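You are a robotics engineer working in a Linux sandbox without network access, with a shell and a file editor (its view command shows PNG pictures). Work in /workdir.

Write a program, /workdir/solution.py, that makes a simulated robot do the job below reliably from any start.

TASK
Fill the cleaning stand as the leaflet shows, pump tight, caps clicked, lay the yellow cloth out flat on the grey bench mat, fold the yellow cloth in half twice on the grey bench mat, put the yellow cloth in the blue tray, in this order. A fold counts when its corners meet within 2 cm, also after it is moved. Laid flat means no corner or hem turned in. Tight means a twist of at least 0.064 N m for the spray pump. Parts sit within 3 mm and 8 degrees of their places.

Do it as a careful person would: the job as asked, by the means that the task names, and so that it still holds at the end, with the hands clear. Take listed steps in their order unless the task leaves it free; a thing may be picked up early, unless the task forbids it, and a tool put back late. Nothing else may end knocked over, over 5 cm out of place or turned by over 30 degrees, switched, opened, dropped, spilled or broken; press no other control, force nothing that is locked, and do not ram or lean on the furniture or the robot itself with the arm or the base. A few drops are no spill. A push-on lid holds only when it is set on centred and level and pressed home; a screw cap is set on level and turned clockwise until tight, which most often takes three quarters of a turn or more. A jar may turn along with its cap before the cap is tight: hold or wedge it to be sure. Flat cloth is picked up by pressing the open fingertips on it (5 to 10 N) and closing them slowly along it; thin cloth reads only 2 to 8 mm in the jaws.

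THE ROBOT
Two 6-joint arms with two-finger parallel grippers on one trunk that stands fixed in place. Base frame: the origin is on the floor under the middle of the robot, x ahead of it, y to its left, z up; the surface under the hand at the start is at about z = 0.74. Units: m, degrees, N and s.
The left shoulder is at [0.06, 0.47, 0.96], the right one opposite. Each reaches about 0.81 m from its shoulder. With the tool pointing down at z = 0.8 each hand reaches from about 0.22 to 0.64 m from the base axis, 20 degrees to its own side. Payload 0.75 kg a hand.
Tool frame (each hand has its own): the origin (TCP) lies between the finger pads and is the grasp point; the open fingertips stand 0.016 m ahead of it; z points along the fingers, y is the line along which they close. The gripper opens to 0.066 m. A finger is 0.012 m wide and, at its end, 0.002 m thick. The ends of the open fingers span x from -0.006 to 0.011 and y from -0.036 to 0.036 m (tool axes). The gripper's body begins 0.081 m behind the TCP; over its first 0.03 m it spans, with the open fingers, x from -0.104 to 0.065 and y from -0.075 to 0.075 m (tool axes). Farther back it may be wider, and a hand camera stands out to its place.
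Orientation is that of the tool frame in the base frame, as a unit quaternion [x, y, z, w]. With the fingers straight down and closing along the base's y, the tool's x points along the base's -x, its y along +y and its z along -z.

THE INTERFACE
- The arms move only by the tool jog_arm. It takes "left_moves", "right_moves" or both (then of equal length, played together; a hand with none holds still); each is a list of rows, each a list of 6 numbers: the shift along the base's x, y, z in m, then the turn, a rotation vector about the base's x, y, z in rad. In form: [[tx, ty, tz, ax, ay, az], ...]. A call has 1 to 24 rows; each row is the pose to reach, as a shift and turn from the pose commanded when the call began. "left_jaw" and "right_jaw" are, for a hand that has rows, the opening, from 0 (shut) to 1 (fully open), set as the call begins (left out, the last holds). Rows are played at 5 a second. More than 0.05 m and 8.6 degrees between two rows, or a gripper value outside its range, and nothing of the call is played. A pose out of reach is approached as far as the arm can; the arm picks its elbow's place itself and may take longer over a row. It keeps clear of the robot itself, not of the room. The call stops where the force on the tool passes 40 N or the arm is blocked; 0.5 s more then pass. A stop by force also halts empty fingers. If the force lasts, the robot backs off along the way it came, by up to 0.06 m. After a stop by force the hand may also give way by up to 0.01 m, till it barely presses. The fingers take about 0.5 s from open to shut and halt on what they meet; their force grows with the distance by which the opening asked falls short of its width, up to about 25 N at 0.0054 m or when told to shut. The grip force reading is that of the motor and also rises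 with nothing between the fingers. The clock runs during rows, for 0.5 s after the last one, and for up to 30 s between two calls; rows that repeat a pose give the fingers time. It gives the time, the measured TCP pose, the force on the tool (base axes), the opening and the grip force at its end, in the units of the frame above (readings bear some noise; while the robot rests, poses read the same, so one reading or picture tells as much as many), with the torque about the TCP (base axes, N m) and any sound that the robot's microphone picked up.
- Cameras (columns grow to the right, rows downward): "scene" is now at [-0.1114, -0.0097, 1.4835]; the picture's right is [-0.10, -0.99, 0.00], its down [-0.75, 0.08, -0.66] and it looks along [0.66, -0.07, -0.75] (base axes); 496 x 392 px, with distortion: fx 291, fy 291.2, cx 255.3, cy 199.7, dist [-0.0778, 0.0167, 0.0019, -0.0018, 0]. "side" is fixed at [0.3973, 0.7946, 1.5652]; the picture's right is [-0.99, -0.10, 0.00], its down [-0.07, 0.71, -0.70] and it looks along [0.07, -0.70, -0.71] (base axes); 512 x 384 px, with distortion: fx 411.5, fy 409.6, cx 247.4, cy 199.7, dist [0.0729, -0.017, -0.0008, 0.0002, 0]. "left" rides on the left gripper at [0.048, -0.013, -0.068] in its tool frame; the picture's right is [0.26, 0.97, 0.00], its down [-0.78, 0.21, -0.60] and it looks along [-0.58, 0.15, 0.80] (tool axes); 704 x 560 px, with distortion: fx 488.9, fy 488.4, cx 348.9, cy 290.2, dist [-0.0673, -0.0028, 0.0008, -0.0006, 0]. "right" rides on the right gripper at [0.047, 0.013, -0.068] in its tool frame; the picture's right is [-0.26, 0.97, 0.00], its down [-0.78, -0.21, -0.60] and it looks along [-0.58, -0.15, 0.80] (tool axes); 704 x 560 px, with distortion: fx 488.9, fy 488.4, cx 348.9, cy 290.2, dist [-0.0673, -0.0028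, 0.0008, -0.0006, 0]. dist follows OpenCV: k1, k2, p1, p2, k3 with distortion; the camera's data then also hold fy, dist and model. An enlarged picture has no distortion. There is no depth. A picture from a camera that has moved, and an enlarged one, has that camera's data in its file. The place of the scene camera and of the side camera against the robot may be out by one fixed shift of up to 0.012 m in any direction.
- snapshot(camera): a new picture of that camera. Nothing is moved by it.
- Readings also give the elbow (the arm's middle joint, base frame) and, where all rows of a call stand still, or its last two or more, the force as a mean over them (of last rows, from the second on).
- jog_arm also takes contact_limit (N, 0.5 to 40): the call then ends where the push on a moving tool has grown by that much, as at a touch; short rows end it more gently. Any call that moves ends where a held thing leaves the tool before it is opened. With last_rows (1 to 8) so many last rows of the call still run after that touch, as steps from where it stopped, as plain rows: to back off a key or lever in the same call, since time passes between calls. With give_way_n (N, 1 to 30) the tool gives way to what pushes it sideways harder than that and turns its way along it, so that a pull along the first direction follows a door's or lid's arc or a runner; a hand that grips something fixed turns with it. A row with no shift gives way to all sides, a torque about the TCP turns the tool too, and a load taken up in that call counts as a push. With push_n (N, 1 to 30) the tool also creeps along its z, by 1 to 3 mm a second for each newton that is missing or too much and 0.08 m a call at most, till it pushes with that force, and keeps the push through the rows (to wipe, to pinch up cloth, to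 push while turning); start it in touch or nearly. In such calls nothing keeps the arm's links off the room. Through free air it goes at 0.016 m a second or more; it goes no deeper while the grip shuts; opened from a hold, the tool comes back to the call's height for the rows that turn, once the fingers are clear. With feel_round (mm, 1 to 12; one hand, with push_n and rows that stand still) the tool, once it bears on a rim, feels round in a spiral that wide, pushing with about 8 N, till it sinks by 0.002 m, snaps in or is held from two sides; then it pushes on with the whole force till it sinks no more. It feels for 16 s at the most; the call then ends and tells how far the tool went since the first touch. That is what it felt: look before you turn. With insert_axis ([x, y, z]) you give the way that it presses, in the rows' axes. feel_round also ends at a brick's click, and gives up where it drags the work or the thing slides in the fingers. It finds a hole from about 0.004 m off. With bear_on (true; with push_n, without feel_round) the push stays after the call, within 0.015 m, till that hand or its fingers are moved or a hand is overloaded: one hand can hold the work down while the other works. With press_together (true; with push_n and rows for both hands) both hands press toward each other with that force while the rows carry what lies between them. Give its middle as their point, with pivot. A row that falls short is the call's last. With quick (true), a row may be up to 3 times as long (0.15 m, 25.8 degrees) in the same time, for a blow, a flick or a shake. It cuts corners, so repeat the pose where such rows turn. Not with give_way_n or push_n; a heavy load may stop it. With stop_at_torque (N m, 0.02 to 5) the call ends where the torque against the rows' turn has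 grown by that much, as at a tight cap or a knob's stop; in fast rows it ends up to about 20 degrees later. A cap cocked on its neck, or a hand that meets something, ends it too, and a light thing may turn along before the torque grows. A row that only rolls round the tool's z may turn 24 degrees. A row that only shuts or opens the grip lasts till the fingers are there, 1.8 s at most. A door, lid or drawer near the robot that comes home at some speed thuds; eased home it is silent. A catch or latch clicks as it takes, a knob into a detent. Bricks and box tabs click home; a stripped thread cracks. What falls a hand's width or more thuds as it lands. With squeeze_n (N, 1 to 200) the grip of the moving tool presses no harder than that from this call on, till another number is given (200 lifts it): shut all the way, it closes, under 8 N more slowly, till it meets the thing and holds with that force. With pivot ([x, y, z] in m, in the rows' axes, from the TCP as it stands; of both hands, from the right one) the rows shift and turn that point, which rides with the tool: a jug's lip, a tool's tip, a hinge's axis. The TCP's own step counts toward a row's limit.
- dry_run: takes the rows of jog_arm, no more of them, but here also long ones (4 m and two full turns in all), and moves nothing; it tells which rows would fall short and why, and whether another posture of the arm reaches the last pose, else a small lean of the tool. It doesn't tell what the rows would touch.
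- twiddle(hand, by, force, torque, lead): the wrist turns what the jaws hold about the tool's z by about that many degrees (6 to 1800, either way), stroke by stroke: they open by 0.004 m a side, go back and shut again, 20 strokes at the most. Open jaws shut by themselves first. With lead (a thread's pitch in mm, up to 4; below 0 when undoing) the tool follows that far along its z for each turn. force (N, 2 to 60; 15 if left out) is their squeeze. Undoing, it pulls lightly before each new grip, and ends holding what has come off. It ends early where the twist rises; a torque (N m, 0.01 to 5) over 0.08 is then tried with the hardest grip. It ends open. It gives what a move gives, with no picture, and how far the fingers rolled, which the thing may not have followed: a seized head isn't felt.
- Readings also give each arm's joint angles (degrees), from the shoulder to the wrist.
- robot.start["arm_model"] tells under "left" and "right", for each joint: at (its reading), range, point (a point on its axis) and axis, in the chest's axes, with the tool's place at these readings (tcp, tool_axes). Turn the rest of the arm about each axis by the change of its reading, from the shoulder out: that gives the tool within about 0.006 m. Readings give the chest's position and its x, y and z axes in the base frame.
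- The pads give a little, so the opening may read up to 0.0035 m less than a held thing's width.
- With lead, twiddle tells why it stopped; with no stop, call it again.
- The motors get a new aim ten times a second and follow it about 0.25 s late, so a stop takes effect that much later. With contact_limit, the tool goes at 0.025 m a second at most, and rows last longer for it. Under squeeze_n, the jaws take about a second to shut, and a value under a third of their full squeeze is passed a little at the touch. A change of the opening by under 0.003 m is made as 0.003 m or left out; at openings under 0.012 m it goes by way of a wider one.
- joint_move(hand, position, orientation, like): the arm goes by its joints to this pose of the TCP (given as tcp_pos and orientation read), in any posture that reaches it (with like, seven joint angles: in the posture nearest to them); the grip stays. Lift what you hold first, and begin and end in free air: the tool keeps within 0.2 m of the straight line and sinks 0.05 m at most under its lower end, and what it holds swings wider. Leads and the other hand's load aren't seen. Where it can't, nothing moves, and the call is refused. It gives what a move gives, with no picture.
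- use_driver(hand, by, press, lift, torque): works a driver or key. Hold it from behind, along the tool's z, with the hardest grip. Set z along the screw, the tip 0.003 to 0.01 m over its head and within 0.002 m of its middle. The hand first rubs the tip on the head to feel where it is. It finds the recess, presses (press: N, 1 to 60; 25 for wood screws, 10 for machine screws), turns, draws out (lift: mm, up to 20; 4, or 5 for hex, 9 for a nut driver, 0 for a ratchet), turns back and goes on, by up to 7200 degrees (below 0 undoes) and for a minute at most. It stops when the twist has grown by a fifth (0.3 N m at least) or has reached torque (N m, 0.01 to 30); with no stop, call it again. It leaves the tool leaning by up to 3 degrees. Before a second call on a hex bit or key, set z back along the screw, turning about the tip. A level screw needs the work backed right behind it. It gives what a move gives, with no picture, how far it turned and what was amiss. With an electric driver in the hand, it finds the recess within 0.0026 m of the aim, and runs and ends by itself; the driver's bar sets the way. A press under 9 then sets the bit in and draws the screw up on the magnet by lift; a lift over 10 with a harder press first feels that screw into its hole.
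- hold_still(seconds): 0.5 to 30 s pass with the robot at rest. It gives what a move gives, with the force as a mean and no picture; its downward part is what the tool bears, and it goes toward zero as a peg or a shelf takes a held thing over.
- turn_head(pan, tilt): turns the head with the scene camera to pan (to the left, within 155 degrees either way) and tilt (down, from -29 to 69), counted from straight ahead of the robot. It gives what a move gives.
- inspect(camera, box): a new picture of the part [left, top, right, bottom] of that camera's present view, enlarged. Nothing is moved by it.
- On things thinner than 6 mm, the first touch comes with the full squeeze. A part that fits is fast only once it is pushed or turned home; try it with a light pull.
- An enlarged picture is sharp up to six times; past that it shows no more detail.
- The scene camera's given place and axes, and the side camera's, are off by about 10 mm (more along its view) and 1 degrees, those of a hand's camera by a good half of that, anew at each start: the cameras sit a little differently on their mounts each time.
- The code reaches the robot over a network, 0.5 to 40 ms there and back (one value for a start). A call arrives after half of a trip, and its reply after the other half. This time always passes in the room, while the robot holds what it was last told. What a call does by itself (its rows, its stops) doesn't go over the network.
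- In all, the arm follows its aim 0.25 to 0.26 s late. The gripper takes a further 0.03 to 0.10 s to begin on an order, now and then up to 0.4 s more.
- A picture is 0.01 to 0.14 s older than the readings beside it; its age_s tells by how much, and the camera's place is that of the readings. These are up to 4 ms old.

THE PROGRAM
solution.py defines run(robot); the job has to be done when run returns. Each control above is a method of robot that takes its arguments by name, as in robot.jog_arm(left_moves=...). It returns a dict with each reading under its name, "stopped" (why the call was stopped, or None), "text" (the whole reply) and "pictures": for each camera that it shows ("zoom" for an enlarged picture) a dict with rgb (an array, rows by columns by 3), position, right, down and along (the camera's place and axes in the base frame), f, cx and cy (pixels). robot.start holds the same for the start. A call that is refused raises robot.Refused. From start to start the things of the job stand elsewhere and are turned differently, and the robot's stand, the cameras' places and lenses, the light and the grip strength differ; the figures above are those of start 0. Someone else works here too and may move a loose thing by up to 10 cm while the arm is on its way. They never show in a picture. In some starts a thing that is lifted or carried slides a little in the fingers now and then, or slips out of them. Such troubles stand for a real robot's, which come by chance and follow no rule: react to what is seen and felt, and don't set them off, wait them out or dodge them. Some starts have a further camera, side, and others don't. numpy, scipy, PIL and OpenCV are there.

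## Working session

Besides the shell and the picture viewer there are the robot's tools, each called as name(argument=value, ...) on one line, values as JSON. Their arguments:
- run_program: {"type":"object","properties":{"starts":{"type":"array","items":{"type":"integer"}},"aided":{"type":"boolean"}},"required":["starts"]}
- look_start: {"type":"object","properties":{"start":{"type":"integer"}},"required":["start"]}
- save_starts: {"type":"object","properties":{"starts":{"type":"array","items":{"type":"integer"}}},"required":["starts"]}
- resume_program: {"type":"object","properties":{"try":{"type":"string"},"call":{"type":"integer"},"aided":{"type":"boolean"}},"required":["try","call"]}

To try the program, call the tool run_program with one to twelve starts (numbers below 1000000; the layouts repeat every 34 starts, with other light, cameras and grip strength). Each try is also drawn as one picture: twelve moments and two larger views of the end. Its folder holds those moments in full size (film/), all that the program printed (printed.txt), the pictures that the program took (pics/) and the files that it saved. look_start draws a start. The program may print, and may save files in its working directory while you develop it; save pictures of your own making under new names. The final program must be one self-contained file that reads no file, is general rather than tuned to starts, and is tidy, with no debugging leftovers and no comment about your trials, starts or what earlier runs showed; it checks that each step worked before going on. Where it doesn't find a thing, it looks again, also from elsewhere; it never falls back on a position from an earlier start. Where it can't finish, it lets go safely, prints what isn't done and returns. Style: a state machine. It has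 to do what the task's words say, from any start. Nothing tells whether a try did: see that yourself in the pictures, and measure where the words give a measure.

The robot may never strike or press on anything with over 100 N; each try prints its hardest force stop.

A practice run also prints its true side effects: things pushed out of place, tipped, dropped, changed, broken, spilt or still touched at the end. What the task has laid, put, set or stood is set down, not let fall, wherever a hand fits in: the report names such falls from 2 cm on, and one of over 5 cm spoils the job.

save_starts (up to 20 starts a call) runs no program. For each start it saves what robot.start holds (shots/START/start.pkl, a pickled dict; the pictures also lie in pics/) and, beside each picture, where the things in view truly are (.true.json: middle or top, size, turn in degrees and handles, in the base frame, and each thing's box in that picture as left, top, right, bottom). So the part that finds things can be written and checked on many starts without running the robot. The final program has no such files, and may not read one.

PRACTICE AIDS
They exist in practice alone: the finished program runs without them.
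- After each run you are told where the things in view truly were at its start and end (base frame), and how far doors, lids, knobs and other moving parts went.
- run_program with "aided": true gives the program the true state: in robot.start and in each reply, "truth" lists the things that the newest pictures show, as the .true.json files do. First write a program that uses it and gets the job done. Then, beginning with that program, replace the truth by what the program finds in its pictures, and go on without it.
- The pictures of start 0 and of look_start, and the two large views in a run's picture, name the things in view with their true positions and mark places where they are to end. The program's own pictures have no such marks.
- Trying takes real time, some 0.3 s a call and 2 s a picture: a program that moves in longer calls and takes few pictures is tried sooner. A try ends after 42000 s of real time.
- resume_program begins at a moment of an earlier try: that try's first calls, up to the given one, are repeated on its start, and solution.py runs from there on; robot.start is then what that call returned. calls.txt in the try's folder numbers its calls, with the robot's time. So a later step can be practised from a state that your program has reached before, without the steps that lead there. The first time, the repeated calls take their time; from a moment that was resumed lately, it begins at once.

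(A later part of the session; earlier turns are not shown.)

```bash
cd /workdir/dev; python3 t_hist.py 024 | cut -c1-260; cat t_acts.py; cat t_lay.py
```

```text
42 |275 J0.35/.33 P|312 J0.37/.36 P|340 J0.52/.49 P|371 J0.52/.49 S|390 J0.38/.37 D|408 J0.43/.40 P|433 J0.48/.46 P|463 J0.87/.82 P|492 J0.88/.84 P|521 J0.86/.81 P|548 J0.9/.86 S|567 J0.41/.39 D|585 J0.31/.30 P|616 J0.92/.88 P|646 J0.88/.83 P|677 J0.89/.84 Not
46 |268 J0.36/.35 P|300 J0.99/.94 F1|332 J0.5/.47 F2|363 J0.27/.22 S|392 J0.21/.20 P !force on the tool pass|423 J0.26/.25 P|458 J0.92/.88 P|491 J1.0/.95 P|522 J1.0/.96 F1|556 J0.51/.48 F2|587 J0.26/.22 stow|621 J0.26/.22 The job is done. 840s TRAY 
50 |283 J0.37/.38 P|315 J0.99/.95 F1|347 J0.51/.48 F2 !fingers have caught on|374 J0.52/.45 F2|407 J0.26/.22 S|433 J0.26/.26 D|451 J0.2/.19 D|469 J0.23/.22 P|498 J0.37/.34 P|531 J0.99/.95 P|560 J0.87/.82 P|590 J1.0/.96 P|620 J1.0/.96 F1|652 J0.52/.49 F2|683 J0
59  !stroke was cut short. !dust blower needs anot|340 J0.25/.23 P|374 J0.49/.45 D|392 J0.33/.32 D|410 J0.23/.21 D|429 J0.17/.17 D|449 J0.19/.18 D|467 J0.23/.21 P|496 J0.57/.52 P|525 J0.93/.87 D|543 J0.58/.54 P !cloth is not where it |554 J0.58/.54 P|584 J1.0/
62  !spray pump is not wher !force on the tool pass|320 J0.26/.25 P|351 J0.93/.89 P|381 J0.98/.94 P|410 J1.0/.96 P|442 J0.86/.81 P|473 J0.93/.91 P|504 J1.0/.96 P|534 J1.0/.96 F1|566 J0.52/.49 F2 !fingers have caught on|592 J0.52/.45 noplan S|611 J0.47/.40 D|64
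64 |348 J0.34/.33 D|367 J0.62/.63 P|400 J0.95/.91 P|433 J0.84/.80 P|466 J1.0/.97 F1|498 J0.52/.49 F2|530 J0.27/.22 P|566 J0.38/.35 P|602 J0.43/.42 P|633 J0.83/.81 P|668 J1.0/.96 P|699 J1.0/.97 F1|731 J0.52/.49 F2 !fingers have caught on Not done: fold the clot
71 |267 J0.32/.31 P|298 J0.87/.83 P|328 J0.95/.91 P|358 J1.0/.95 F1|390 J0.53/.48 F2|421 J0.27/.22 S|450 J0.43/.40 P|480 J0.64/.59 P|513 J0.9/.86 P|543 J1.0/.95 F1|575 J0.52/.48 F2|606 J0.27/.22 stow|641 J0.27/.22 The job is done. 882s TRAY 
78 |287 J0.24/.22 D|305 J0.51/.49 P|337 J0.38/.35 P|372 J0.4/.37 P|405 J0.7/.66 P|439 J0.87/.82 P|470 J0.99/.96 F1|504 J0.52/.48 noplan P|534 J0.5/.46 P|566 J0.55/.50 P|598 J0.54/.50 S|617 J0.43/.42 D|637 J0.36/.34 P|669 J0.35/.34 P|701 J0.58/.55 Not done: lay
90 |259 J0.24/.22 P|294 J0.47/.46 P|324 J0.99/.95 F1|356 J0.53/.48 F2|388 J0.27/.22 S !cloth has slipped out |413 J0.27/.26 P !force on the tool pass|442 J0.27/.25 P|471 J0.27/.24 S|490 J0.44/.41 P|520 J0.98/.93 P|550 J0.99/.95 F1|582 J0.52/.48 F2 !fingers hav
"""montage of judge pictures with the chosen corners: t_acts.py RUN start[:n,n..] ..."""
import sys,re
from dv import *
ims=[];lab=[]
for a in sys.argv[2:]:
    s,_,ns=a.partition(':'); R=Run(f'{sys.argv[1]}_start{s}'); L=open(R.dir+'/notes.txt').read().replace('\n ',' ').split('\n')
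    J=[int(re.match(r'\[(\d+)',l).group(1)) for l in L if 'TRUE judge' in l]
    for n in (map(int,ns.split(',')) if ns else J):
        v=R.view(n); k=0.0014; g=np.stack(np.meshgrid(0.30-np.arange(440)*k,0.70-np.arange(380)*k),-1)[...,::-1]; P=np.concatenate([g,np.full(g.shape[:2]+(1,),0.744)],-1)
        w=R.view(n-1); im=sample(bgr(w),w.project(P)); px=v.project(P); ok=v.shows(px); im[ok]=sample(bgr(v),px)[ok]
        pt=lambda p:(int((0.30-p[1])/k),int((0.70-p[0])/k))
        for i,c in enumerate(R.T[n]['yellow cloth']['own_corners']): cv2.putText(im,str(i),(pt(c)[0]-4,pt(c)[1]+4),0,0.45,(255,0,0),1)
        for l in L:
            if l.startswith('[%d '%n) and 'ACTION' in l:
                for x,y in re.findall(r'\[ *([-\d.e]+) *, *([-\d.e]+) *\]',l): cv2.circle(im,pt((float(x),float(y))),9,(0,0,255),1)
        ims.append(im); lab.append(f'{s}:{n}')
cv2.imwrite('/tmp/m.png',mont(ims,min(6,len(ims)),270,lab))
"""t_lay.py RUN..: two-corner lays: flipped or not, what became of the held corners"""
from t_ev import *
rows=[]
for run in sys.argv[1:]:
  for d in sorted(glob.glob(f'/workdir/runs/{run}_start*')):
    E=events(d)
    for k,e in enumerate(E):
        if e['tag']!='laid': continue
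        j0=[x for x in E[:k] if x['tag']=='judge'][-1]; tk=[x for x in E[:k] if x['tag']=='taken'][-1]; j1=[x for x in E[k:] if x['tag']=='judge']
        if not j1 or 'C' not in e: continue
        j1=j1[0]; T=np.array([e['tips'][h][0] for h in HANDS]); T0=np.array([tk['tips'][h][0] for h in HANDS])
        H=[int(length(e['C']-t).argmin()) for t in T]; D=[length(e['C'][i]-t)*1e3 for i,t in zip(H,T)]
        if (H[0]-H[1])%2==0 or max(D)>50: continue
        al=unit(at_height(T0[1]-T0[0],0)); flip=np.cross(UP,al)@(j0['C'].mean(0)-T0.mean(0))<0
        rest=[i for i in range(4) if i not in H]; C=j1['C']; far=C[rest][np.argsort(-C[rest][:,1])]
        sk=[abs(tk['tips'][h][1][:,1]@al) for h in HANDS]; lean=[-e['tips'][h][1][0,2] for h in HANDS]
        rows.append((flip,'%s:%d'%(d[14:].replace('start',''),j1['n']),'FLIP' if flip else 'same','skewgrip',np.degrees(np.arcsin(sk)),'bodyahead',np.degrees(lean),'tipz',T[:,2]*1e3-740,'held c-tip xz',((e['C'][H]-T)[:,[0,2]]*1e3).ravel(),'-> x',(C[H]-T)[:,0]*1e3,'z',C[H,2]*1e3-740,'sides',length(C[H]-far)*1e3,'skew %.0f'%(wrap(bearing(far[0]-far[1])-np.pi/2)/DEG)))
for r in sorted(rows,key=lambda r:r[0]): print(*r[1:])
```

```bash
cd /workdir/dev; cat e9.py; echo ------; cat e14.py; echo -----; cat mk.py; echo ----; cat t_stow.py; echo; cat ed.py
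```

```text
exec(open('/workdir/dev/e_common.py').read())
exec(open('/workdir/dev/e_probe.py').read())
def exp(robot):
    global JOB
    JOB=Job(robot)
    may=JOB.may_try; JOB.may_try=lambda a,n=None: may(a,n) and (TAP.t<650 or a in('fold','stow') and TAP.t<800)
    JOB.run()
------
exec(open('/workdir/dev/e_common.py').read())
exec(open('/workdir/dev/e_probe.py').read())
class Trial(Job):
    trials=0; fresh=False
    def fold(self):
        nxt=Job.fold(self); self.fresh=self.folds_made==2
        return nxt
    def inspect(self):
        F=self.folder; q=self.outline.quad(); corner=q[(q@sum(F.open_sides)).argmax()]
        self.cell.view('scene',corner,0.05); ns=[TAP.n]
        for yaw in (90,130,170):
            try:
                F.travel({'right':looking_at('right',at_height(corner-heading(yaw*DEG)*0.11,TABLE+0.065),yaw*DEG,corner)},JAW_SPAN)
                self.cell.view('right'); ns.append(TAP.n)
            except Trouble as t: note('  no look',yaw,t)
        probe('inspected',ns); F.park()
    def judge_cloth(self):
        nxt=Job.judge_cloth(self)
        if self.fresh:
            self.fresh=False; self.trials+=1; self.inspect()
            if self.trials<3 and TAP.t<800 and nxt==self.stow:
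                self.cloth_done=self.folds_made=0; return self.spread
        return nxt
def exp(robot):
    global JOB
    JOB=Trial(robot); MOST_TRIES.update(fold=20,spread=30)
    may=JOB.may_try; JOB.may_try=lambda a,n=None: may(a,n) and (TAP.t<950 or a in('fold','stow') and TAP.t<1080)
    JOB.run()
-----
"""mk.py exp.py -> solution.py = parts + experiment (which defines exp(robot))"""
import sys,build
src=build.source().replace('def run(robot)','def run_job(robot)')
src+='\n\nimport sys,traceback,pickle,time\nsys.path.insert(0,"/workdir/dev")\nfrom harness import Tap\ncv2.setNumThreads(1)\n'+open(sys.argv[1]).read()+'''
def run(robot):
    global note,TAP
    TAP=Tap(robot); note=TAP.note
    try: exp(TAP)
    except Exception: note(traceback.format_exc())
    TAP.end()
'''
open('/workdir/solution.py','w').write(src); compile(src,'solution.py','exec')
----
"""t_stow.py RUN..: the four corners before and after the stow, in the stack's frame (way of fold 2, open side)"""
from t_ev import *
import re
for run in sys.argv[1:]:
  for d in sorted(glob.glob(f'/workdir/runs/{run}_start*')):
    E=events(d)
    for k,e in enumerate(E):
        if e['tag']!='stack up': continue
        try: R=Run(d.split('/')[-1])
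        except Exception: continue
        j0=[x for x in E[:k] if x['tag']=='judge'][-1]; j1=[x for x in E[k:] if x['tag']=='judge']
        if not j1: continue
        j1=j1[0]; C0=j0['C']; o=np.argsort(C0[:,2]); out=[]
        for j in (j0,j1):
            O=Outline(masked(R,j['n']),4); q=O.quad(); C=j['C']; i=length((q-C.mean(0))[:,:2]).argmin()
            (cx,cy),(w,h),a=cv2.minAreaRect(O.points[:,:2].astype(np.float32)); diag=unit(at_height(C.mean(0)-[cx,cy,0],0))
            ax=[heading((a+90*m)*DEG) for m in range(4)]; way=max(ax,key=lambda v:v@(rot_z(45*DEG)@diag)); F=np.array([way,np.cross(way,UP)])*1e3
            out.append(((C[o]-C[o[0]])@F.T,spread(C),C[o,2]*1e3-740,np.sort([w,h])*1e3))
        tk=[x for x in E[:k] if x['tag']=='taken'][-1]; sd=[x for x in E[k:] if x['tag']=='stack down']
        print(d[14:],j1['n'],'before TIO',out[0][0][1:].ravel(),'%.0f'%out[0][1],'after',out[1][0][1:].ravel(),'%.0f'%out[1][1],'change',(out[1][0]-out[0][0])[1:].ravel(),'z',out[1][2],'size',out[0][3],out[1][3],'w %.1f'%(tk['w']['right']*1e3),'z taken',(tk['C'][o,2]-tk['tips']['right'][0][2])*1e3)

def sub(f,a,b):
    f='/workdir/parts/'+[x for x in __import__('os').listdir('/workdir/parts') if x.startswith(f)][0]
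    s=open(f).read(); assert s.count(a)==1,(f,s.count(a),a); open(f,'w').write(s.replace(a,b))
def cut(f,a,z,b):
    """replace from a up to (not including) z"""
    f='/workdir/parts/'+[x for x in __import__('os').listdir('/workdir/parts') if x.startswith(f)][0]
    s=open(f).read(); assert s.count(a)==1,(f,s.count(a),a); i=s.index(a); j=s.index(z,i+1) if z else len(s); open(f,'w').write(s[:i]+b+s[j:])
```

```bash
cd /workdir/dev; python3 t_hist.py 024 | sed 's/\/\.[0-9]*//g; s/J0\././g' | cut -c1-520; python3 t_acts.py 024 42 62:$(grep 'TRUE judge' ../runs/024_start62/notes.txt | sed 's/^\[\([0-9]*\).*/\1/' | head -8 | paste -sd,)
```

```text
42 |275 .35 P|312 .37 P|340 .52 P|371 .52 S|390 .38 D|408 .43 P|433 .48 P|463 .87 P|492 .88 P|521 .86 P|548 .9 S|567 .41 D|585 .31 P|616 .92 P|646 .88 P|677 .89 Not done: lay the cloth out fl 994s TRAY 
46 |268 .36 P|300 .99 F1|332 .5 F2|363 .27 S|392 .21 P !force on the tool pass|423 .26 P|458 .92 P|491 J1.0 P|522 J1.0 F1|556 .51 F2|587 .26 stow|621 .26 The job is done. 840s TRAY 
50 |283 .37 P|315 .99 F1|347 .51 F2 !fingers have caught on|374 .52 F2|407 .26 S|433 .26 D|451 .2 D|469 .23 P|498 .37 P|531 .99 P|560 .87 P|590 J1.0 P|620 J1.0 F1|652 .52 F2|683 .27 stow|714 .27 The job is done. 1008s TRAY 
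59  !stroke was cut short. !dust blower needs anot|340 .25 P|374 .49 D|392 .33 D|410 .23 D|429 .17 D|449 .19 D|467 .23 P|496 .57 P|525 .93 D|543 .58 P !cloth is not where it |554 .58 P|584 J1.0 noplan P|614 .85 P|644 .84 Not done: lay the cloth out fl 958s TRAY 
62  !spray pump is not wher !force on the tool pass|320 .26 P|351 .93 P|381 .98 P|410 J1.0 P|442 .86 P|473 .93 P|504 J1.0 P|534 J1.0 F1|566 .52 F2 !fingers have caught on|592 .52 noplan S|611 .47 D|640 .25 D|659 .3 Not done: lay the cloth out fl 957s TRAY 
64 |348 .34 D|367 .62 P|400 .95 P|433 .84 P|466 J1.0 F1|498 .52 F2|530 .27 P|566 .38 P|602 .43 P|633 .83 P|668 J1.0 P|699 J1.0 F1|731 .52 F2 !fingers have caught on Not done: fold the cloth again 1044s TRAY 
71 |267 .32 P|298 .87 P|328 .95 P|358 J1.0 F1|390 .53 F2|421 .27 S|450 .43 P|480 .64 P|513 .9 P|543 J1.0 F1|575 .52 F2|606 .27 stow|641 .27 The job is done. 882s TRAY 
78 |287 .24 D|305 .51 P|337 .38 P|372 .4 P|405 .7 P|439 .87 P|470 .99 F1|504 .52 noplan P|534 .5 P|566 .55 P|598 .54 S|617 .43 D|637 .36 P|669 .35 P|701 .58 Not done: lay the cloth out fl 982s TRAY 
90 |259 .24 P|294 .47 P|324 .99 F1|356 .53 F2|388 .27 S !cloth has slipped out |413 .27 P !force on the tool pass|442 .27 P|471 .27 S|490 .44 P|520 .98 P|550 .99 F1|582 .52 F2 !fingers have caught on|607 .52 noplan S|627 .48 D|654 .42 P|686 .43 Not done: lay the cloth out fl 1004s TRAY 
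```

View /tmp/m.png

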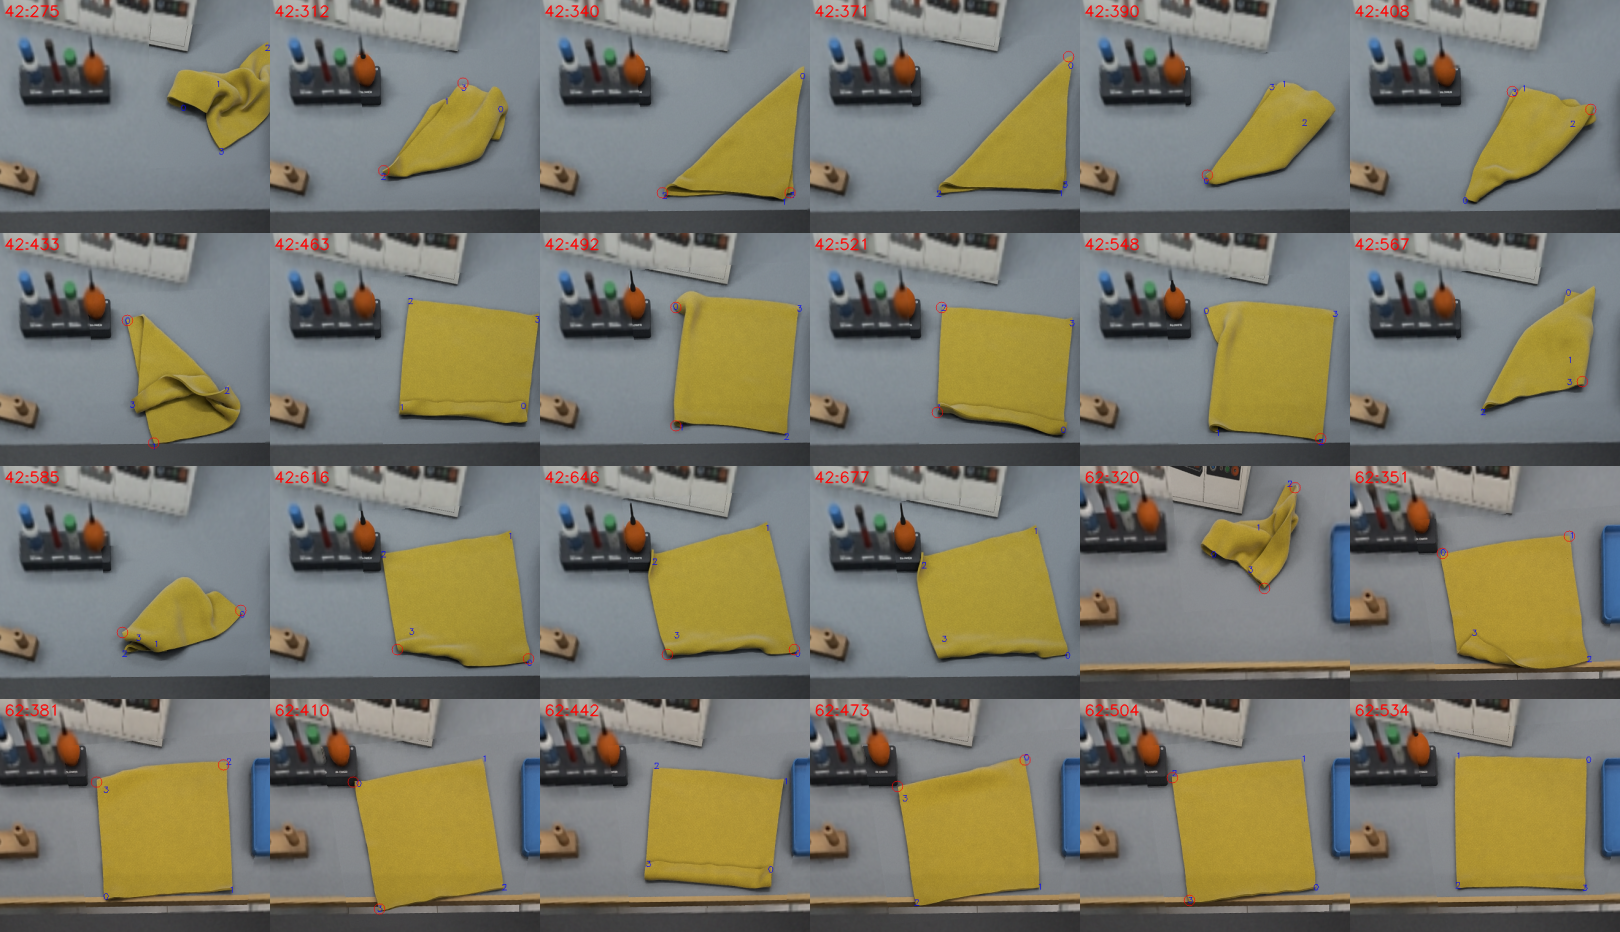

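```bash
cd /workdir/dev; cat t_ev.py | head -30; cat e_probe.py; cat > t_gap.py <<'E'
"""t_gap.py RUN..: two-corner hangs: jaw widths, taut gap, how near true corners, outcome"""
from t_ev import *
rows=[]
for run in sys.argv[1:]:
  for d in sorted(glob.glob(f'/workdir/runs/{run}_start*')):
    try: E=events(d)
    except Exception: continue
    for k,e in enumerate(E):
        if e['tag']!='hang' or 'C' not in e: continue
        j0=[x for x in E[:k] if x['tag']=='judge'][-1]; tk=[x for x in E[:k] if x['tag']=='taken'][-1]; j1=[x for x in E[k:] if x['tag']=='judge']
        if not j1: continue
        j1=j1[0]; T=np.array([e['tips'][h][0] for h in HANDS]); T0=np.array([tk['tips'][h][0] for h in HANDS])
        H=[int(length(e['C']-t).argmin()) for t in T]; D=[length(e['C'][i]-t)*1e3 for i,t in zip(H,T)]
        al=unit(at_height(T0[1]-T0[0],0)); flip=np.cross(UP,al)@(j0['C'].mean(0)-T0.mean(0))<0
        C=j1['C']; sd=length(C-np.roll(C,1,0))*1e3
        rows.append((length(T[0]-T[1])*1e3,'%s:%d'%(d[14:].replace('start',''),e['n']),'F' if flip else 's','w %.1f %.1f'%tuple(e['w'][h]*1e3 for h in HANDS),'d %.0f %.0f'%tuple(D),'adj' if (H[0]-H[1])%2 else 'dia' if H[0]!=H[1] else 'one','FLAT' if sd.min()>290 else 'min %.0f'%sd.min()))
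for r in sorted(rows): print('%.0f'%r[0],*r[1:])
E
python3 t_gap.py 020 021 024 | column -c 230
```

```text
"""fold geometry from events.pkl: t_ev.py RUN.."""
import sys,glob,pickle
from dv import *
np.set_printoptions(precision=0,suppress=True,linewidth=240)
def events(d):
    try: f=open(d+'/events.pkl','rb')
    except OSError: return []
    E=[]
    while True:
        try: E.append(pickle.load(f))
        except EOFError: return E
def folds(run):
    for d in sorted(glob.glob(f'/workdir/runs/{run}_start*')):
        cur=None
        for e in events(d):
            if e['tag']=='corners': cur=dict(dir=d.split('/')[-1],corners=e,ends=[],layers=e['folds'])
            elif cur is not None:
                if e['tag']=='ends': cur['ends'].append(e)
                else: cur[e['tag']]=e
                if e['tag']=='judge':
                    if 'folded' in cur: yield cur
                    cur=None
def spread(C): return length((C[:,None]-C[None])[...,:2]).max()*1e3
if __name__=='__main__':
  FF=[r for run in sys.argv[1:] for r in folds(run)]
  for r in FF:
    if r['layers']!=1: continue
    c0,cf,cj=r['corners']['C'],r['folded']['C'],r['judge']['C']; seen=r['corners']['data']
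    H=[int(length((c0-c)[:,:2]).argmin()) for c in seen]; rest=[i for i in range(4) if i not in H]; Ly=[rest[int(length(c0[rest]-c0[i]).argmin())] for i in H]
    bias=seen-c0[H]; bias[:,2]=0; ends=r['folded']['ends']; al=unit(ends[1]-ends[0]); way=np.cross(al,UP); F=np.array([al,way])*1e3
def cloth_truth(tag):
    t=TAP.truth.get('yellow cloth')
    if not t: return
    C=np.array(t['own_corners']); D=length(C[:,None]-C[None])
    note('  TRUE',tag,'open',t['lies_open'],'top',t['top_z'],(C*1e3).ravel().round().astype(int),'d01 12 23 30 02 13',(D[[0,1,2,3,0,1],[1,2,3,0,2,3]]*1e3).round().astype(int))
def probe(tag,name=None):
    c,b=JOB.cell,JOB.bench
    if tag=='survey':
        v=np.r_[c.calibration.values,c.calibration.rise]; note('  rise',v[30]*1e3); pickle.dump(v,open('cal.pkl','wb')); save(b)
        note('  found',[(n[-6:],((t.point(t.shape.height/2)-TAP.truth[n]['centre'])*1e3).round(1).tolist()) for n,t in b.things.items() if n in TAP.truth and n in PARTS],'missing',set(PARTS)-set(b.things))
    elif tag=='error':
        if not isinstance(name,Trouble): note('BUG',traceback.format_exc()[-600:])
    elif tag=='twist':
        T=TAP.last['left_wrist_torque']; a=c.arms['left']; lag=(a.aim-a.q)[5]/DEG
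        c.view('scene',b.things['spray bottle'].point(0.06),0.07); p,bo=TAP.truth.get('spray pump'),TAP.truth.get('spray bottle')
        if p and bo: note('  TRUE twist Tz',T[2],'lag %.2f'%lag,'pump',p['yaw'],'bottle',bo['yaw'],'rel',(p['yaw']-bo['yaw']+180)%360-180,'z',p['centre'][2],bo['centre'][2],'tilt',p['tilt'],bo['tilt'])
    elif tag=='mounted':
        save(b)
        if TAP.truth: note('  TRUE',name,tru(name),tru(MOUNTS[name][0]))
    else:
        F=JOB.folder; ev=dict(tag=tag,n=TAP.n,folds=JOB.folds_made,tips={h:(F.tip(h).p,F.tip(h).R) for h in HANDS},w={h:a.width for h,a in c.arms.items()})
        if tag=='folded': ev.update(ends=name[1],flap={h:(p.flap,p.beside) for h,p in name[0].items()})
        elif name is not None: ev['data']=np.array(name)
        if tag=='judge': save(b)
        elif tag=='released':
            for h in HANDS:
                if length(c.arms[h].pose.p-PARKED[h].p)>0.05: c.view(h)
        elif tag in ('folded','stack up','stack down','hang') and TAP.truth:
            tips=[a.pose.p for h,a in c.arms.items() if h in F.holding]
            pts=np.array(tips+[np.array(p) for p in TAP.truth['yellow cloth']['own_corners']]+[at_height(p,TABLE) for p in tips])
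            c.view('scene',pts,0.05)
        t=TAP.truth.get('yellow cloth') if TAP.truth else None
        if t: ev['C']=np.array(t['own_corners'])
        if tag in ('judge','laid','hang','stack up','stack down'): cloth_truth(tag)
        pickle.dump(ev,open('events.pkl','ab'))bash: column: command not found
Exception ignored on flushing sys.stdout:
BrokenPipeError: [Errno 32] Broken pipe
```

```bash
cd /workdir/dev; python3 t_gap.py 020 021 024 | sed 's/0\(2[0-9]\)_/\1_/' | awk '{printf "%-52s%s", $0, (NR%3?"| ":"\n")}'
```

```text
173 24_42:421 F w 6.4 8.8 d 4 32 adj min 194        | 180 21_50:390 s w 4.5 4.5 d 24 11 adj min 200       | 188 24_64:554 s w 4.8 7.8 d 116 106 adj min 18      
189 24_59:482 F w 3.5 4.0 d 49 17 adj min 176       | 191 24_50:486 F w 4.2 4.5 d 56 113 adj min 54       | 201 24_90:459 s w 6.7 6.4 d 103 78 dia min 44       
201 24_42:536 F w 4.0 3.6 d 33 13 adj min 237       | 206 21_50:442 s w 4.5 8.4 d 18 49 adj min 187       | 206 21_50:416 s w 4.5 6.9 d 17 27 adj min 189       
209 24_59:513 F w 4.2 3.3 d 51 26 adj min 199       | 218 21_112:593 F w 4.4 4.4 d 101 103 adj min 162    | 219 21_50:489 s w 3.9 6.6 d 17 27 adj min 232       
227 24_42:480 F w 4.0 4.0 d 25 20 adj min 241       | 235 21_91:462 F w 4.1 4.3 d 20 61 adj min 115       | 238 24_42:451 F w 4.0 4.0 d 10 13 adj min 201       
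238 21_91:493 F w 4.3 5.0 d 10 28 adj min 280       | 242 24_42:328 F w 6.4 6.8 d 30 28 adj min 273       | 248 24_64:621 s w 6.5 5.1 d 34 12 adj min 143       
249 24_42:509 F w 4.0 4.0 d 19 21 adj min 226       | 250 21_39:470 s w 2.6 3.1 d 28 30 adj min 266       | 250 24_42:359 s w 3.6 6.4 d 17 7 adj min 272        
251 24_59:602 F w 3.5 4.0 d 7 19 adj min 210        | 251 21_50:260 s w 3.9 3.6 d 18 25 adj min 289       | 251 21_87:484 s w 4.6 2.2 d 20 36 adj min 204       
252 21_91:523 s w 3.8 3.6 d 16 16 adj min 285       | 252 24_50:548 F w 2.7 6.3 d 19 4 adj min 219        | 253 24_62:398 F w 4.5 3.8 d 9 19 adj min 288        
254 24_78:522 F w 6.1 6.1 d 7 5 adj min 11          | 254 24_62:339 s w 7.0 3.8 d 28 26 adj min 197       | 255 24_62:430 F w 3.5 4.8 d 8 18 adj min 205        
256 24_46:288 s w 3.7 5.2 d 15 19 adj min 289       | 256 24_90:508 F w 4.6 3.7 d 35 19 adj min 276       | 256 21_87:513 F w 4.8 3.8 d 10 13 adj FLAT          
257 24_59:572 F w 5.5 5.5 d 17 23 adj FLAT          | 257 24_64:421 F w 4.1 3.7 d 21 22 adj min 194       | 257 24_62:492 F w 4.2 3.8 d 8 12 adj min 289        
258 24_71:286 s w 4.2 4.2 d 17 26 adj min 235       | 262 21_112:429 F w 2.6 4.0 d 31 18 adj FLAT         | 262 24_50:578 F w 4.2 3.6 d 7 5 adj min 287         
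263 24_90:538 s w 3.9 5.1 d 15 21 adj FLAT          | 263 24_62:369 F w 2.6 3.8 d 26 14 adj min 244       | 263 24_50:303 s w 3.6 3.9 d 13 26 adj min 285       
263 24_46:479 F w 3.7 3.7 d 6 20 adj min 286        | 264 21_87:545 s w 4.0 2.4 d 28 33 adj min 286       | 264 24_64:454 F w 2.7 3.4 d 19 14 adj FLAT          
264 24_78:586 s w 7.5 7.1 d 89 112 adj min 29       | 265 24_59:632 s w 6.4 4.6 d 18 16 adj min 210       | 265 21_39:516 s w 2.6 4.7 d 20 22 adj min 260       
265 24_71:468 s w 7.2 5.7 d 61 90 adj min 48        | 266 24_62:522 s w 5.8 3.8 d 14 20 adj min 289       | 266 24_50:608 s w 5.4 3.0 d 18 21 adj FLAT          
266 24_71:531 s w 4.9 5.3 d 14 16 adj FLAT          | 266 24_62:461 F w 3.8 4.2 d 16 19 adj min 241       | 266 24_71:346 s w 3.8 3.8 d 13 16 adj FLAT          
267 24_64:687 s w 5.4 4.8 d 21 11 adj FLAT          | 267 24_90:312 F w 3.9 2.1 d 29 28 adj min 290       | 267 24_78:554 F w 6.0 6.1 d 114 99 adj min 34       
268 24_78:393 s w 3.2 6.1 d 20 44 adj min 134       | 268 24_71:316 s w 4.9 7.2 d 17 16 adj min 260       | 269 24_78:689 s w 6.1 5.3 d 42 54 adj min 96        
270 24_42:634 s w 6.8 4.0 d 28 29 adj min 179       | 271 24_71:501 F w 2.7 4.2 d 21 18 adj min 240       | 271 24_78:458 F w 2.4 4.9 d 23 17 adj FLAT          
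271 24_46:510 F w 4.4 4.4 d 8 21 adj FLAT           | 275 21_91:426 s w 3.6 3.8 d 16 17 adj min 52        | 276 24_64:388 s w 3.7 4.8 d 18 19 adj min 212       
277 21_66:516 s w 4.0 4.4 d 18 8 adj FLAT           | 280 24_78:427 s w 4.1 7.3 d 27 39 adj min 145       | 281 24_42:665 s w 6.4 4.8 d 22 22 adj min 179       
282 24_50:519 F w 5.4 3.9 d 66 23 adj min 286       | 282 24_46:446 F w 5.2 5.2 d 35 108 adj min 212      | 282 24_42:604 F w 4.8 3.6 d 60 18 adj min 187       
282 21_112:398 s w 5.4 6.0 d 21 35 adj min 146      | 283 21_50:521 s w 3.9 4.8 d 18 48 adj min 216       | 292 24_64:656 F w 3.4 2.4 d 31 51 adj min 289       
297 24_78:325 s w 4.9 4.1 d 18 43 adj min 83        | 299 24_64:590 s w 4.4 2.7 d 75 19 dia min 80        | 300 24_59:362 F w 7.0 4.0 d 46 14 dia min 177       
304 24_42:300 F w 4.0 4.4 d 40 22 dia min 97        | 304 24_78:360 F w 7.1 3.7 d 59 26 dia min 46        | 304 24_78:657 s w 2.9 4.3 d 22 44 dia min 68        
304 24_90:282 F w 4.1 7.8 d 39 22 dia min 139       | 305 24_90:674 s w 4.6 3.9 d 28 15 dia min 113       | 306 21_39:418 F w 4.2 3.6 d 42 28 dia min 90        
```

```bash
cd /workdir/dev; cat > /tmp/ed1.py <<'E'
import sys; sys.path.insert(0,'/workdir/dev')
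from ed import *
cut('p85','    def choices(self, outline, place, stuck):','    def plan_drag(','''    def is_spent(self, corner):
        return any(length(at_height(corner.place - spot, 0)) < 0.07 for spot in self.last_held)

    def choices(self, outline, place, stuck):
        """The corners and pairs of corners by which to take the cloth, each with its worth; any spot of the outline may do."""
        spots = [Corner(outline.points, outline.shown, index) for index in range(0, len(outline.points), 20)]
        trust = {corner: (0.1 + 0.9 * corner.quality) * (0.35 if self.is_spent(corner) else 1) for corner in outline.corners}
        trust.update(dict.fromkeys(spots, 0.02))
        astray = ramp(length(outline.points.mean(0) - place - AHEAD * CLOTH_SIDE / 2), 0.08, 0.16)
        singles, pairs = [(0.00001, (spot,)) for spot in spots], []
        for corner in outline.corners:
            pull = at_height(place + LEFT * HALF_HEM - corner.place, 0)
            gain = astray * ramp(length(pull), 0.03, 0.1) * (1 - 0.5 * unit(pull) @ corner.inward) / 6
            gain *= ramp(outline.area / CLOTH_SIDE ** 2, 0.85, 0.65)
            singles.append((trust[corner] * (1 + corner.sharpness if stuck else gain + 0.0001), (corner,)))
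        handy = ([corner for corner in trust if length(at_height(corner.place - SHOULDER[hand], 0)) < 0.69
                  and corner.place[0] > PLATFORM_EDGE[0] + 0.06] for hand in HANDS)
        for pair in itertools.product(*handy):
            gap, turning = length(pair[0].place - pair[1].place), abs(turning_to_square(*pair))
            if 0.12 < gap < 0.33 and turning < 125 * DEG:
                run = min(outline.run_between(*pair), outline.run_between(*pair[::-1]))
                ease = 1 - 0.15 * turning - (pair[0].place[0] + pair[1].place[0]) / 2 + place[0]
                like_hem = 0.5 * gap + np.exp(-((run - CLOTH_SIDE) / 0.07) ** 2)
                pairs.append((trust[pair[0]] * trust[pair[1]] * ease * like_hem, pair))
        return singles + sorted(pairs, key=lambda option: -option[0])[:30]

    def open_up(self, outline, boldness):
        """Do the likeliest thing to get the cloth flat; with more boldness, unlikelier things get their turn.

        A cloth that stays small, however often it is hung up, is stuck in itself.
        """
        area, place = outline.area / CLOTH_SIDE ** 2, self.work_place()
        if area > self.best_area + 0.05:
            self.best_area, self.vain_hangs = area, 0
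        stuck = self.vain_hangs >= (2 if area < 0.62 else 6)
        options = [(worth * np.exp(boldness * self.chance.normal()), corners)
                   for worth, corners in self.choices(outline, place, stuck)]
        for worth, corners in sorted(options, key=lambda option: -option[0]):
            try:
                pinches, waypoints = (self.plan_hang(place, *corners) if len(corners) == 2 else
                                      cheapest(self.plan_drag, [(hand, place, *corners, stuck) for hand in HANDS]))
            except Trouble:
                continue
            note("  ACTION", worth, [(c.place[:2], c.quality) for c in corners], "stuck", stuck)
            self.take_spots(outline, corners, pinches)
            self.sweep(waypoints)
            if len(corners) == 2:
                self.vain_hangs += 1
                way = self.lay_out(pinches, place, turning_to_square(*corners), not all(map(self.is_spent, corners)))
            else:
                way, self.best_area = -AHEAD, 0.0
            self.last_held = [self.tip(hand).p + way * BITE for hand in self.holding]
            self.let_go(way)
            return
        raise Trouble("no corner of the cloth is within reach")

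    def take_spots(self, outline, corners, pinches):
        """Pinch the cloth where the hands' cameras find these corners of its outline, which may stand up from the table."""
        for (hand, near), corner in zip(self.peek(pinches).items(), corners):
            tip = corner.place + corner.inward * 0.006
            seen = near.height_on_ray(outline.view.pose.p, tip)
            if seen is None:
                raise Trouble("the cloth is not where it was")
            pinches[hand].shift(seen - tip)
        self.take(pinches)

''')
sub('p85','self.area_when_hung, self.last_held, self.setbacks = 0.0, [], 0','self.best_area, self.vain_hangs, self.last_held = 0.0, 0, []')
sub('p85','''        if abs(turning) > 125 * DEG:
            raise Trouble("the arms would cross")
''','')
cut('p85','        start, gap = (pinches["left"].spot + pinches["right"].spot) / 2','# ---------------------------------------------------------------- folding the cloth','''        start, gap = (pinches["left"].spot + pinches["right"].spot) / 2, length(pinches["left"].spot - pinches["right"].spot)
        waypoints = []
        for share, z in ((0, 0.12), (0.3, 0.2), (0.65, 0.27), (1, HANGING + 0.055)):
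            middle, half = start + (place + AHEAD * 0.15 - start) * share + UP * z, (gap - max(gap - 0.19, 0) * share) / 2
            tips = {hand: middle + rot_z(turning * share) @ along * SIDE[hand] * half for hand in HANDS}
            waypoints.append(self.posed(pinches, tips, turning * share))
        self.plan_lay_away(pinches, place, half, turning)
        return pinches, waypoints

    def level_with(self, pinches, place, half, turning, ahead, z):
        """Tool poses for a hem that hangs square to the work place."""
        return self.posed(pinches, {hand: place + [ahead, SIDE[hand] * half, z] for hand in HANDS}, turning)

    def plan_lay_toward(self, pinches, place, half, turning):
        """The way on which the hanging cloth is laid down toward the robot, from as far ahead as there is room."""
        for ahead in np.arange(0.36, 0.265, -0.005):
            swept = patch(place + [0.26, -CLOTH_SIDE / 2, 0.01], AHEAD * (ahead - 0.26), LEFT * CLOTH_SIDE)
            if ahead < 0.285 or self.bench.room(swept, ["cloth", "tray"]).min() > 0.006:
                spots = [(ahead, HANGING + 0.03)] + laying_line(ahead, min(BITE, ahead - 0.28), HANGING)
                with suppress(Trouble):
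                    return [self.level_with(pinches, place, half, turning, *spot) for spot in spots]
        raise Trouble("there is no room to lay the cloth out")

    def plan_lay_away(self, pinches, place, half, turning):
        """The way on which the hanging cloth is laid down away from the robot, as far as the hands get."""
        spots = [(0.04, HANGING + 0.055)] + laying_line(0.04, -HANGING - 0.005, HANGING)
        for most in np.arange(HANGING + 0.005, 0.1, -0.025):
            with suppress(Trouble):
                return [self.level_with(pinches, place, half, turning, min(-back, most), z) for back, z in spots[::-1]][::-1]
        raise Trouble("there is no room to lay the cloth out")

    def half_gap(self):
        return length(self.tip("left").p - self.tip("right").p) / 2

    def pull_taut(self, pinches, place, turning):
        """Take the hands apart till the cloth holds them back; returns whether it did within one side's length."""
        lags = []
        for half in np.arange(self.half_gap() + 0.007, CLOTH_SIDE / 2 + 0.007, 0.007):
            self.sweep([self.level_with(pinches, place, half, turning, 0.15, HANGING + 0.055)])
            lags.append(half - self.half_gap())
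            note("  stretch", half * 2e3, self.half_gap() * 2e3)
            if lags[-1] > min(min(lags) + 0.003, 0.006):
                return True
        return False

    def lay_out(self, pinches, place, turning, fresh):
        """Pull the held hem taut and lay the cloth down; returns the way in which it was laid.

        Only a sewn hem that points at the robot is laid toward it. Anything else is laid away from it, so that the corners
        that have hung free come to hand. Corners that prove to be opposite are not laid side by side at all.
        """
        taut = self.pull_taut(pinches, place, turning)
        probe("hang")
        if not taut:
            self.cell.grip({"left": 0.04}, 2)
            self.holding = ["right"]
            self.park(["left"])
            self.sweep([self.posed({"right": pinches["right"]}, {"right": tip}, turning) for tip in place + TRAIL])
            return -AHEAD
        half, waypoints = self.half_gap() - 0.001, None
        sewn = fresh and half > 0.121 and all(self.cell.arms[hand].width < 0.0061 for hand in HANDS)
        if sewn and rot_z(turning)[0] @ (pinches["left"].inward + pinches["right"].inward) > 0:
            with suppress(Trouble):
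                waypoints = self.plan_lay_toward(pinches, place, half, turning)
        way, waypoints = (-AHEAD, waypoints) if waypoints else (AHEAD, self.plan_lay_away(pinches, place, half, turning))
        note("  lay", way[0], sewn, [(w["left"] * TIP).p[0] - place[0] for w in (waypoints[0], waypoints[-1])])
        self.sweep(waypoints[:1], 0.025)
        self.cell.grip(dict.fromkeys(HANDS, 0), 3)
        self.sweep(waypoints[1:], 0.015)
        probe("laid")
        return way


''')
sub('p90','boldness=min(0.15 * (self.tries["spread", None] - 1), 1.0)','boldness=min(0.1 * (self.tries["spread", None] - 1), 0.6)')
sub('p90','"spread": 24, "fold": 10','"spread": 50, "fold": 14')
E
python3 /tmp/ed1.py; cat t_cplan.py; cat t_rs.py; cat e_res.py; cat mock3.py
```

```text
"""cloth planning on all layouts from true corners"""
from t_plan import *
np.set_printoptions(precision=2,suppress=True,linewidth=200)
sol.note=lambda *a:None
class C:
    def __init__(s,p,e1,e2): s.place=at_height(p,0.743); s.edges=np.array([unit(at_height(e1,0)),unit(at_height(e2,0))]); s.inward=unit(s.edges.sum(0)); s.quality=1
class O:
    def __init__(s,q): s.q=q
    def quad(s): return s.q
class Stop(Exception): pass
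class FakeCell:
    class calibration:
        joints_for=staticmethod(inverse)
def tilt(P): return '%d'%round(angle_between(P.R[:,2],-UP)/DEG)
def yt(x): return '%d/%s'%(round(bearing(-x.tool.R[:,0])/DEG),tilt(x.tool))
def stop(*a): raise Stop
for s in (map(int,sys.argv[1:]) if len(sys.argv)>1 else range(34)):
    b,tr=layout(s); T=truth(s); t0=time.time(); b.cell=FakeCell
    for n in MOUNTS: b.things[n].pose=seat_of(n,b.things[MOUNTS[n][0]])
    F=Folder(b); pl=F.work_place(); out='%2d %.2f %.2f pl %.3f %+.3f '%(s,*tr[:2],pl[0],pl[1]-tr[1])
    c=np.array(T['yellow cloth']['own_corners']); a=unit(at_height(c[2]-c[3],0)); n=np.cross(UP,a)
    c3,c2=C(c[3],a,n),C(c[2],n,-a)
    try: p,w=F.plan_hang(pl,c3,c2); out+='|h'
    except Trouble as e: out+='|nohang '+str(e)[4:16]
    for st in (0,1):
        try: p,w=cheapest(F.plan_drag,[(h,pl,c3,st) for h in HANDS])
        except Trouble as e: out+='|nodrag%d'%st
    X,Y=AHEAD,LEFT; q=np.array([pl+Y*0.15,pl-Y*0.15,pl-Y*0.15+X*0.3,pl+Y*0.15+X*0.3])
    try:
        p,w=F.plan_hang(pl,C(q[0],-Y,X),C(q[1],X,Y))
        w=F.plan_lay(p,pl,0.135,0); out+=' lay %.2f '%((w[0]['left']*TIP).p[0]-pl[0])+tilt(w[0]['left'])
        for half in (0.103,0.152): F.level_with(p,pl,half,0,0.15,HANGING+0.055)
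        for st in TRAIL: F.posed({'right':p['right']},{'right':pl+st})
    except Trouble as e: out+='|noagain '+str(e)
    try:
        p,w,e=F.plan_first_fold(q); u=unit(e[1]-e[0]); v=np.cross(UP,u)
        out+=' |f1 '+' '.join(yt(x) for x in p.values())+' y%.2f th%d max %d %d '%((e[0]+v*0.075)[1],round(bearing(u)/DEG),*[max(int(tilt(x[h])) for x in w) for h in HANDS])+'rel '+','.join(tilt(x) for x in F.posed(p,{'left':e[0]+u*0.016+v*0.032+UP*0.017,'right':e[1]-u*0.016+v*0.032+UP*0.017},wrap(bearing(u)+np.pi/2)).values())
        q=np.array([e[0]+v*0.15,e[0],e[1],e[1]+v*0.15])
        p,w,e=F.plan_second_fold(q); out+=' |f2 '+' '.join(yt(x) for x in p.values())+' g%.0f'%(F.arms_gap({h:x.tool for h,x in p.items()},0.045)*1e3)
        for bk in (0.11,0.05,0): P=F.short_of(p,e,bk,0); out+=' '+','.join('%d'%round(np.arcsin(-x.R[:,2]@u)/DEG) for x in P.values())
        q=np.array([e[0]-u*0.15,e[1]-u*0.15,e[1],e[0]]); F.peek=stop; F.open_sides=[-v,u]
        F.stow(O(q))
    except Stop: out+='|stow'
    except Trouble as e: out+=' !'+str(e)
    print(out,'%.1fs'%(time.time()-t0),flush=True)
"""replay a run's survey from its log"""
from dv import *
import sys
np.set_printoptions(precision=2,suppress=True,linewidth=200)
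class Rep:
    class Refused(Exception): pass
    def __init__(s,name):
        s.dir='/workdir/runs/'+name; s.L=read_log(s.dir); s.n=0; s.start=dict(s.L[0][1]); s.truth={}
        sz={'scene':(392,496),'side':(384,512)}
        s.start['pictures']={c:dict(p,rgb=np.zeros(sz.get(c,(560,704))+(3,),np.uint8)) for c,p in s.start['pics'].items()}
    def __getattr__(s,name):
        def f(**k):
            s.n+=1; nm,e=s.L[s.n]; assert nm==name,(s.n,nm,name); e=dict(e)
            for t in e.get('truth',[]): s.truth[t['name']]=t
            e['pictures']={c:dict(p,rgb=np.ascontiguousarray(cv2.imread(s.dir+'/img/%04d.png'%s.n)[...,::-1])) for c,p in e['pics'].items()}
            return e
        return f
if __name__=='__main__':
  for nm in sys.argv[1:]:
    r=Rep(nm); c=Cell(r); b=Bench(c); old=sol.search
    def search(*a,**k):
        o=old(*a,**k); print('  search %.2f %.2f'%o[:2],o[2] and o[2].pose.p*1e3); return o
    if len(sys.argv)==2: sol.search=search
    for h in HANDS: c.anchor(h,PARKED[h])
    try: b.survey()
    except Trouble as t: print(t)
    print(nm,[(n[-6:],((t.point(t.shape.height/2)-r.truth[n]['centre'])*1e3).round(0).astype(int).tolist()) for n,t in b.things.items() if n in r.truth and n in PARTS],'missing',set(PARTS)-set(b.things))
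    print("rise %.1f"%(c.calibration.rise*1e3))
exec(open('/workdir/dev/e_common.py').read())
exec(open('/workdir/dev/e_probe.py').read())
def resumed(robot,run,n):
    global JOB
    pics={c:robot.snapshot(camera=c) for c in ('left','right','scene')}
    robot.start=dict(robot.hold_still(seconds=0.5),pictures={c:r['pictures'][c] for c,r in pics.items()})
    JOB=J=Job(robot); d='/workdir/runs/'+run; v=pickle.load(open(d+'/cal.pkl','rb')); pickle.dump(v,open('cal.pkl','wb'))
    restore(J.bench,d+'/state/%04d.pkl'%n); J.cell.calibration.rise=v[30:].sum()
    for h in HANDS: J.cell.anchor(h,PARKED[h])
    return J
def stack(tag,F,order=None):
    C=np.array(TAP.truth['yellow cloth']['own_corners']); o=np.argsort(C[:,2]) if order is None else order
    A=np.array([F.open_sides[1],F.open_sides[0]])*1e3; tip=F.tip('right').p
    print(tag,'B',(C[o[0]]*1e3).round(),'TIO-B',((C[o[1:]]-C[o[0]])@A.T).round().ravel(),'z',(C[o,2]*1e3-740).round(),'max %.0f'%(length((C[:,None]-C[None])[...,:2]).max()*1e3),'tip-B',((tip-C[o[0]])@A.T).round(),'%.0f'%(tip[2]*1e3-740),'tray',TAP.truth.get('blue tray',{}).get('centre'))
    return o
"""mock run with the probes of e9"""
import os,sys
os.makedirs('/tmp/x_start3',exist_ok=True)
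from mock import *
os.chdir('/tmp/x_start3')
G=sol.__dict__; G.update(pickle=pickle,sys=sys); exec(open('/workdir/dev/'+sys.argv[1]).read(),G)
M=Mock(); G['TAP']=M; J=G['JOB']=Job(M); b,tr=layout(3); real=G['probe']
for n in MOUNTS: b.things[n].pose=seat_of(n,b.things[MOUNTS[n][0]])
J.bench.things,J.bench.mat=b.things,b.mat; J.folder=G.get('XFolder',Folder)(J.bench); F=J.folder; pl=F.work_place()+UP*0.004; X,Y=AHEAD,LEFT
sol.note=lambda *a:0; sol.TWO_LAYERS=0
def rect(x0,x1,y0,y1): M.poly=np.array([pl+X*x0+Y*y1,pl+X*x0+Y*y0,pl+X*x1+Y*y0,pl+X*x1+Y*y1])
def probe(tag,*a):
    if tag=='taken' and J.folds_made==1: M.poly=F.strip_places()[0]+UP*0.006
    if tag=='folded' and J.folds_made==2 and getattr(F,'final',1): q=M.poly; M.poly=np.array([(q[0]+q[3])/2,(q[1]+q[2])/2,q[2],q[3]])-X*0.06
    if tag=='laid': rect(0,.297,-.148,.148)
    if tag=='stack down': M.poly=M.poly-M.poly.mean(0)+tr+UP*0.02
    M.truth['yellow cloth']=dict(own_corners=M.poly,lies_open=1,top_z=.75); real(tag,*a)
sol.probe=probe; rect(0.05,0.2,-.14,.14)
st=J.judge_cloth; k=0
while st and k<22: print(st.__name__,'%.0f'%M.t,M.n,end='; '); st=st(); k+=1
```

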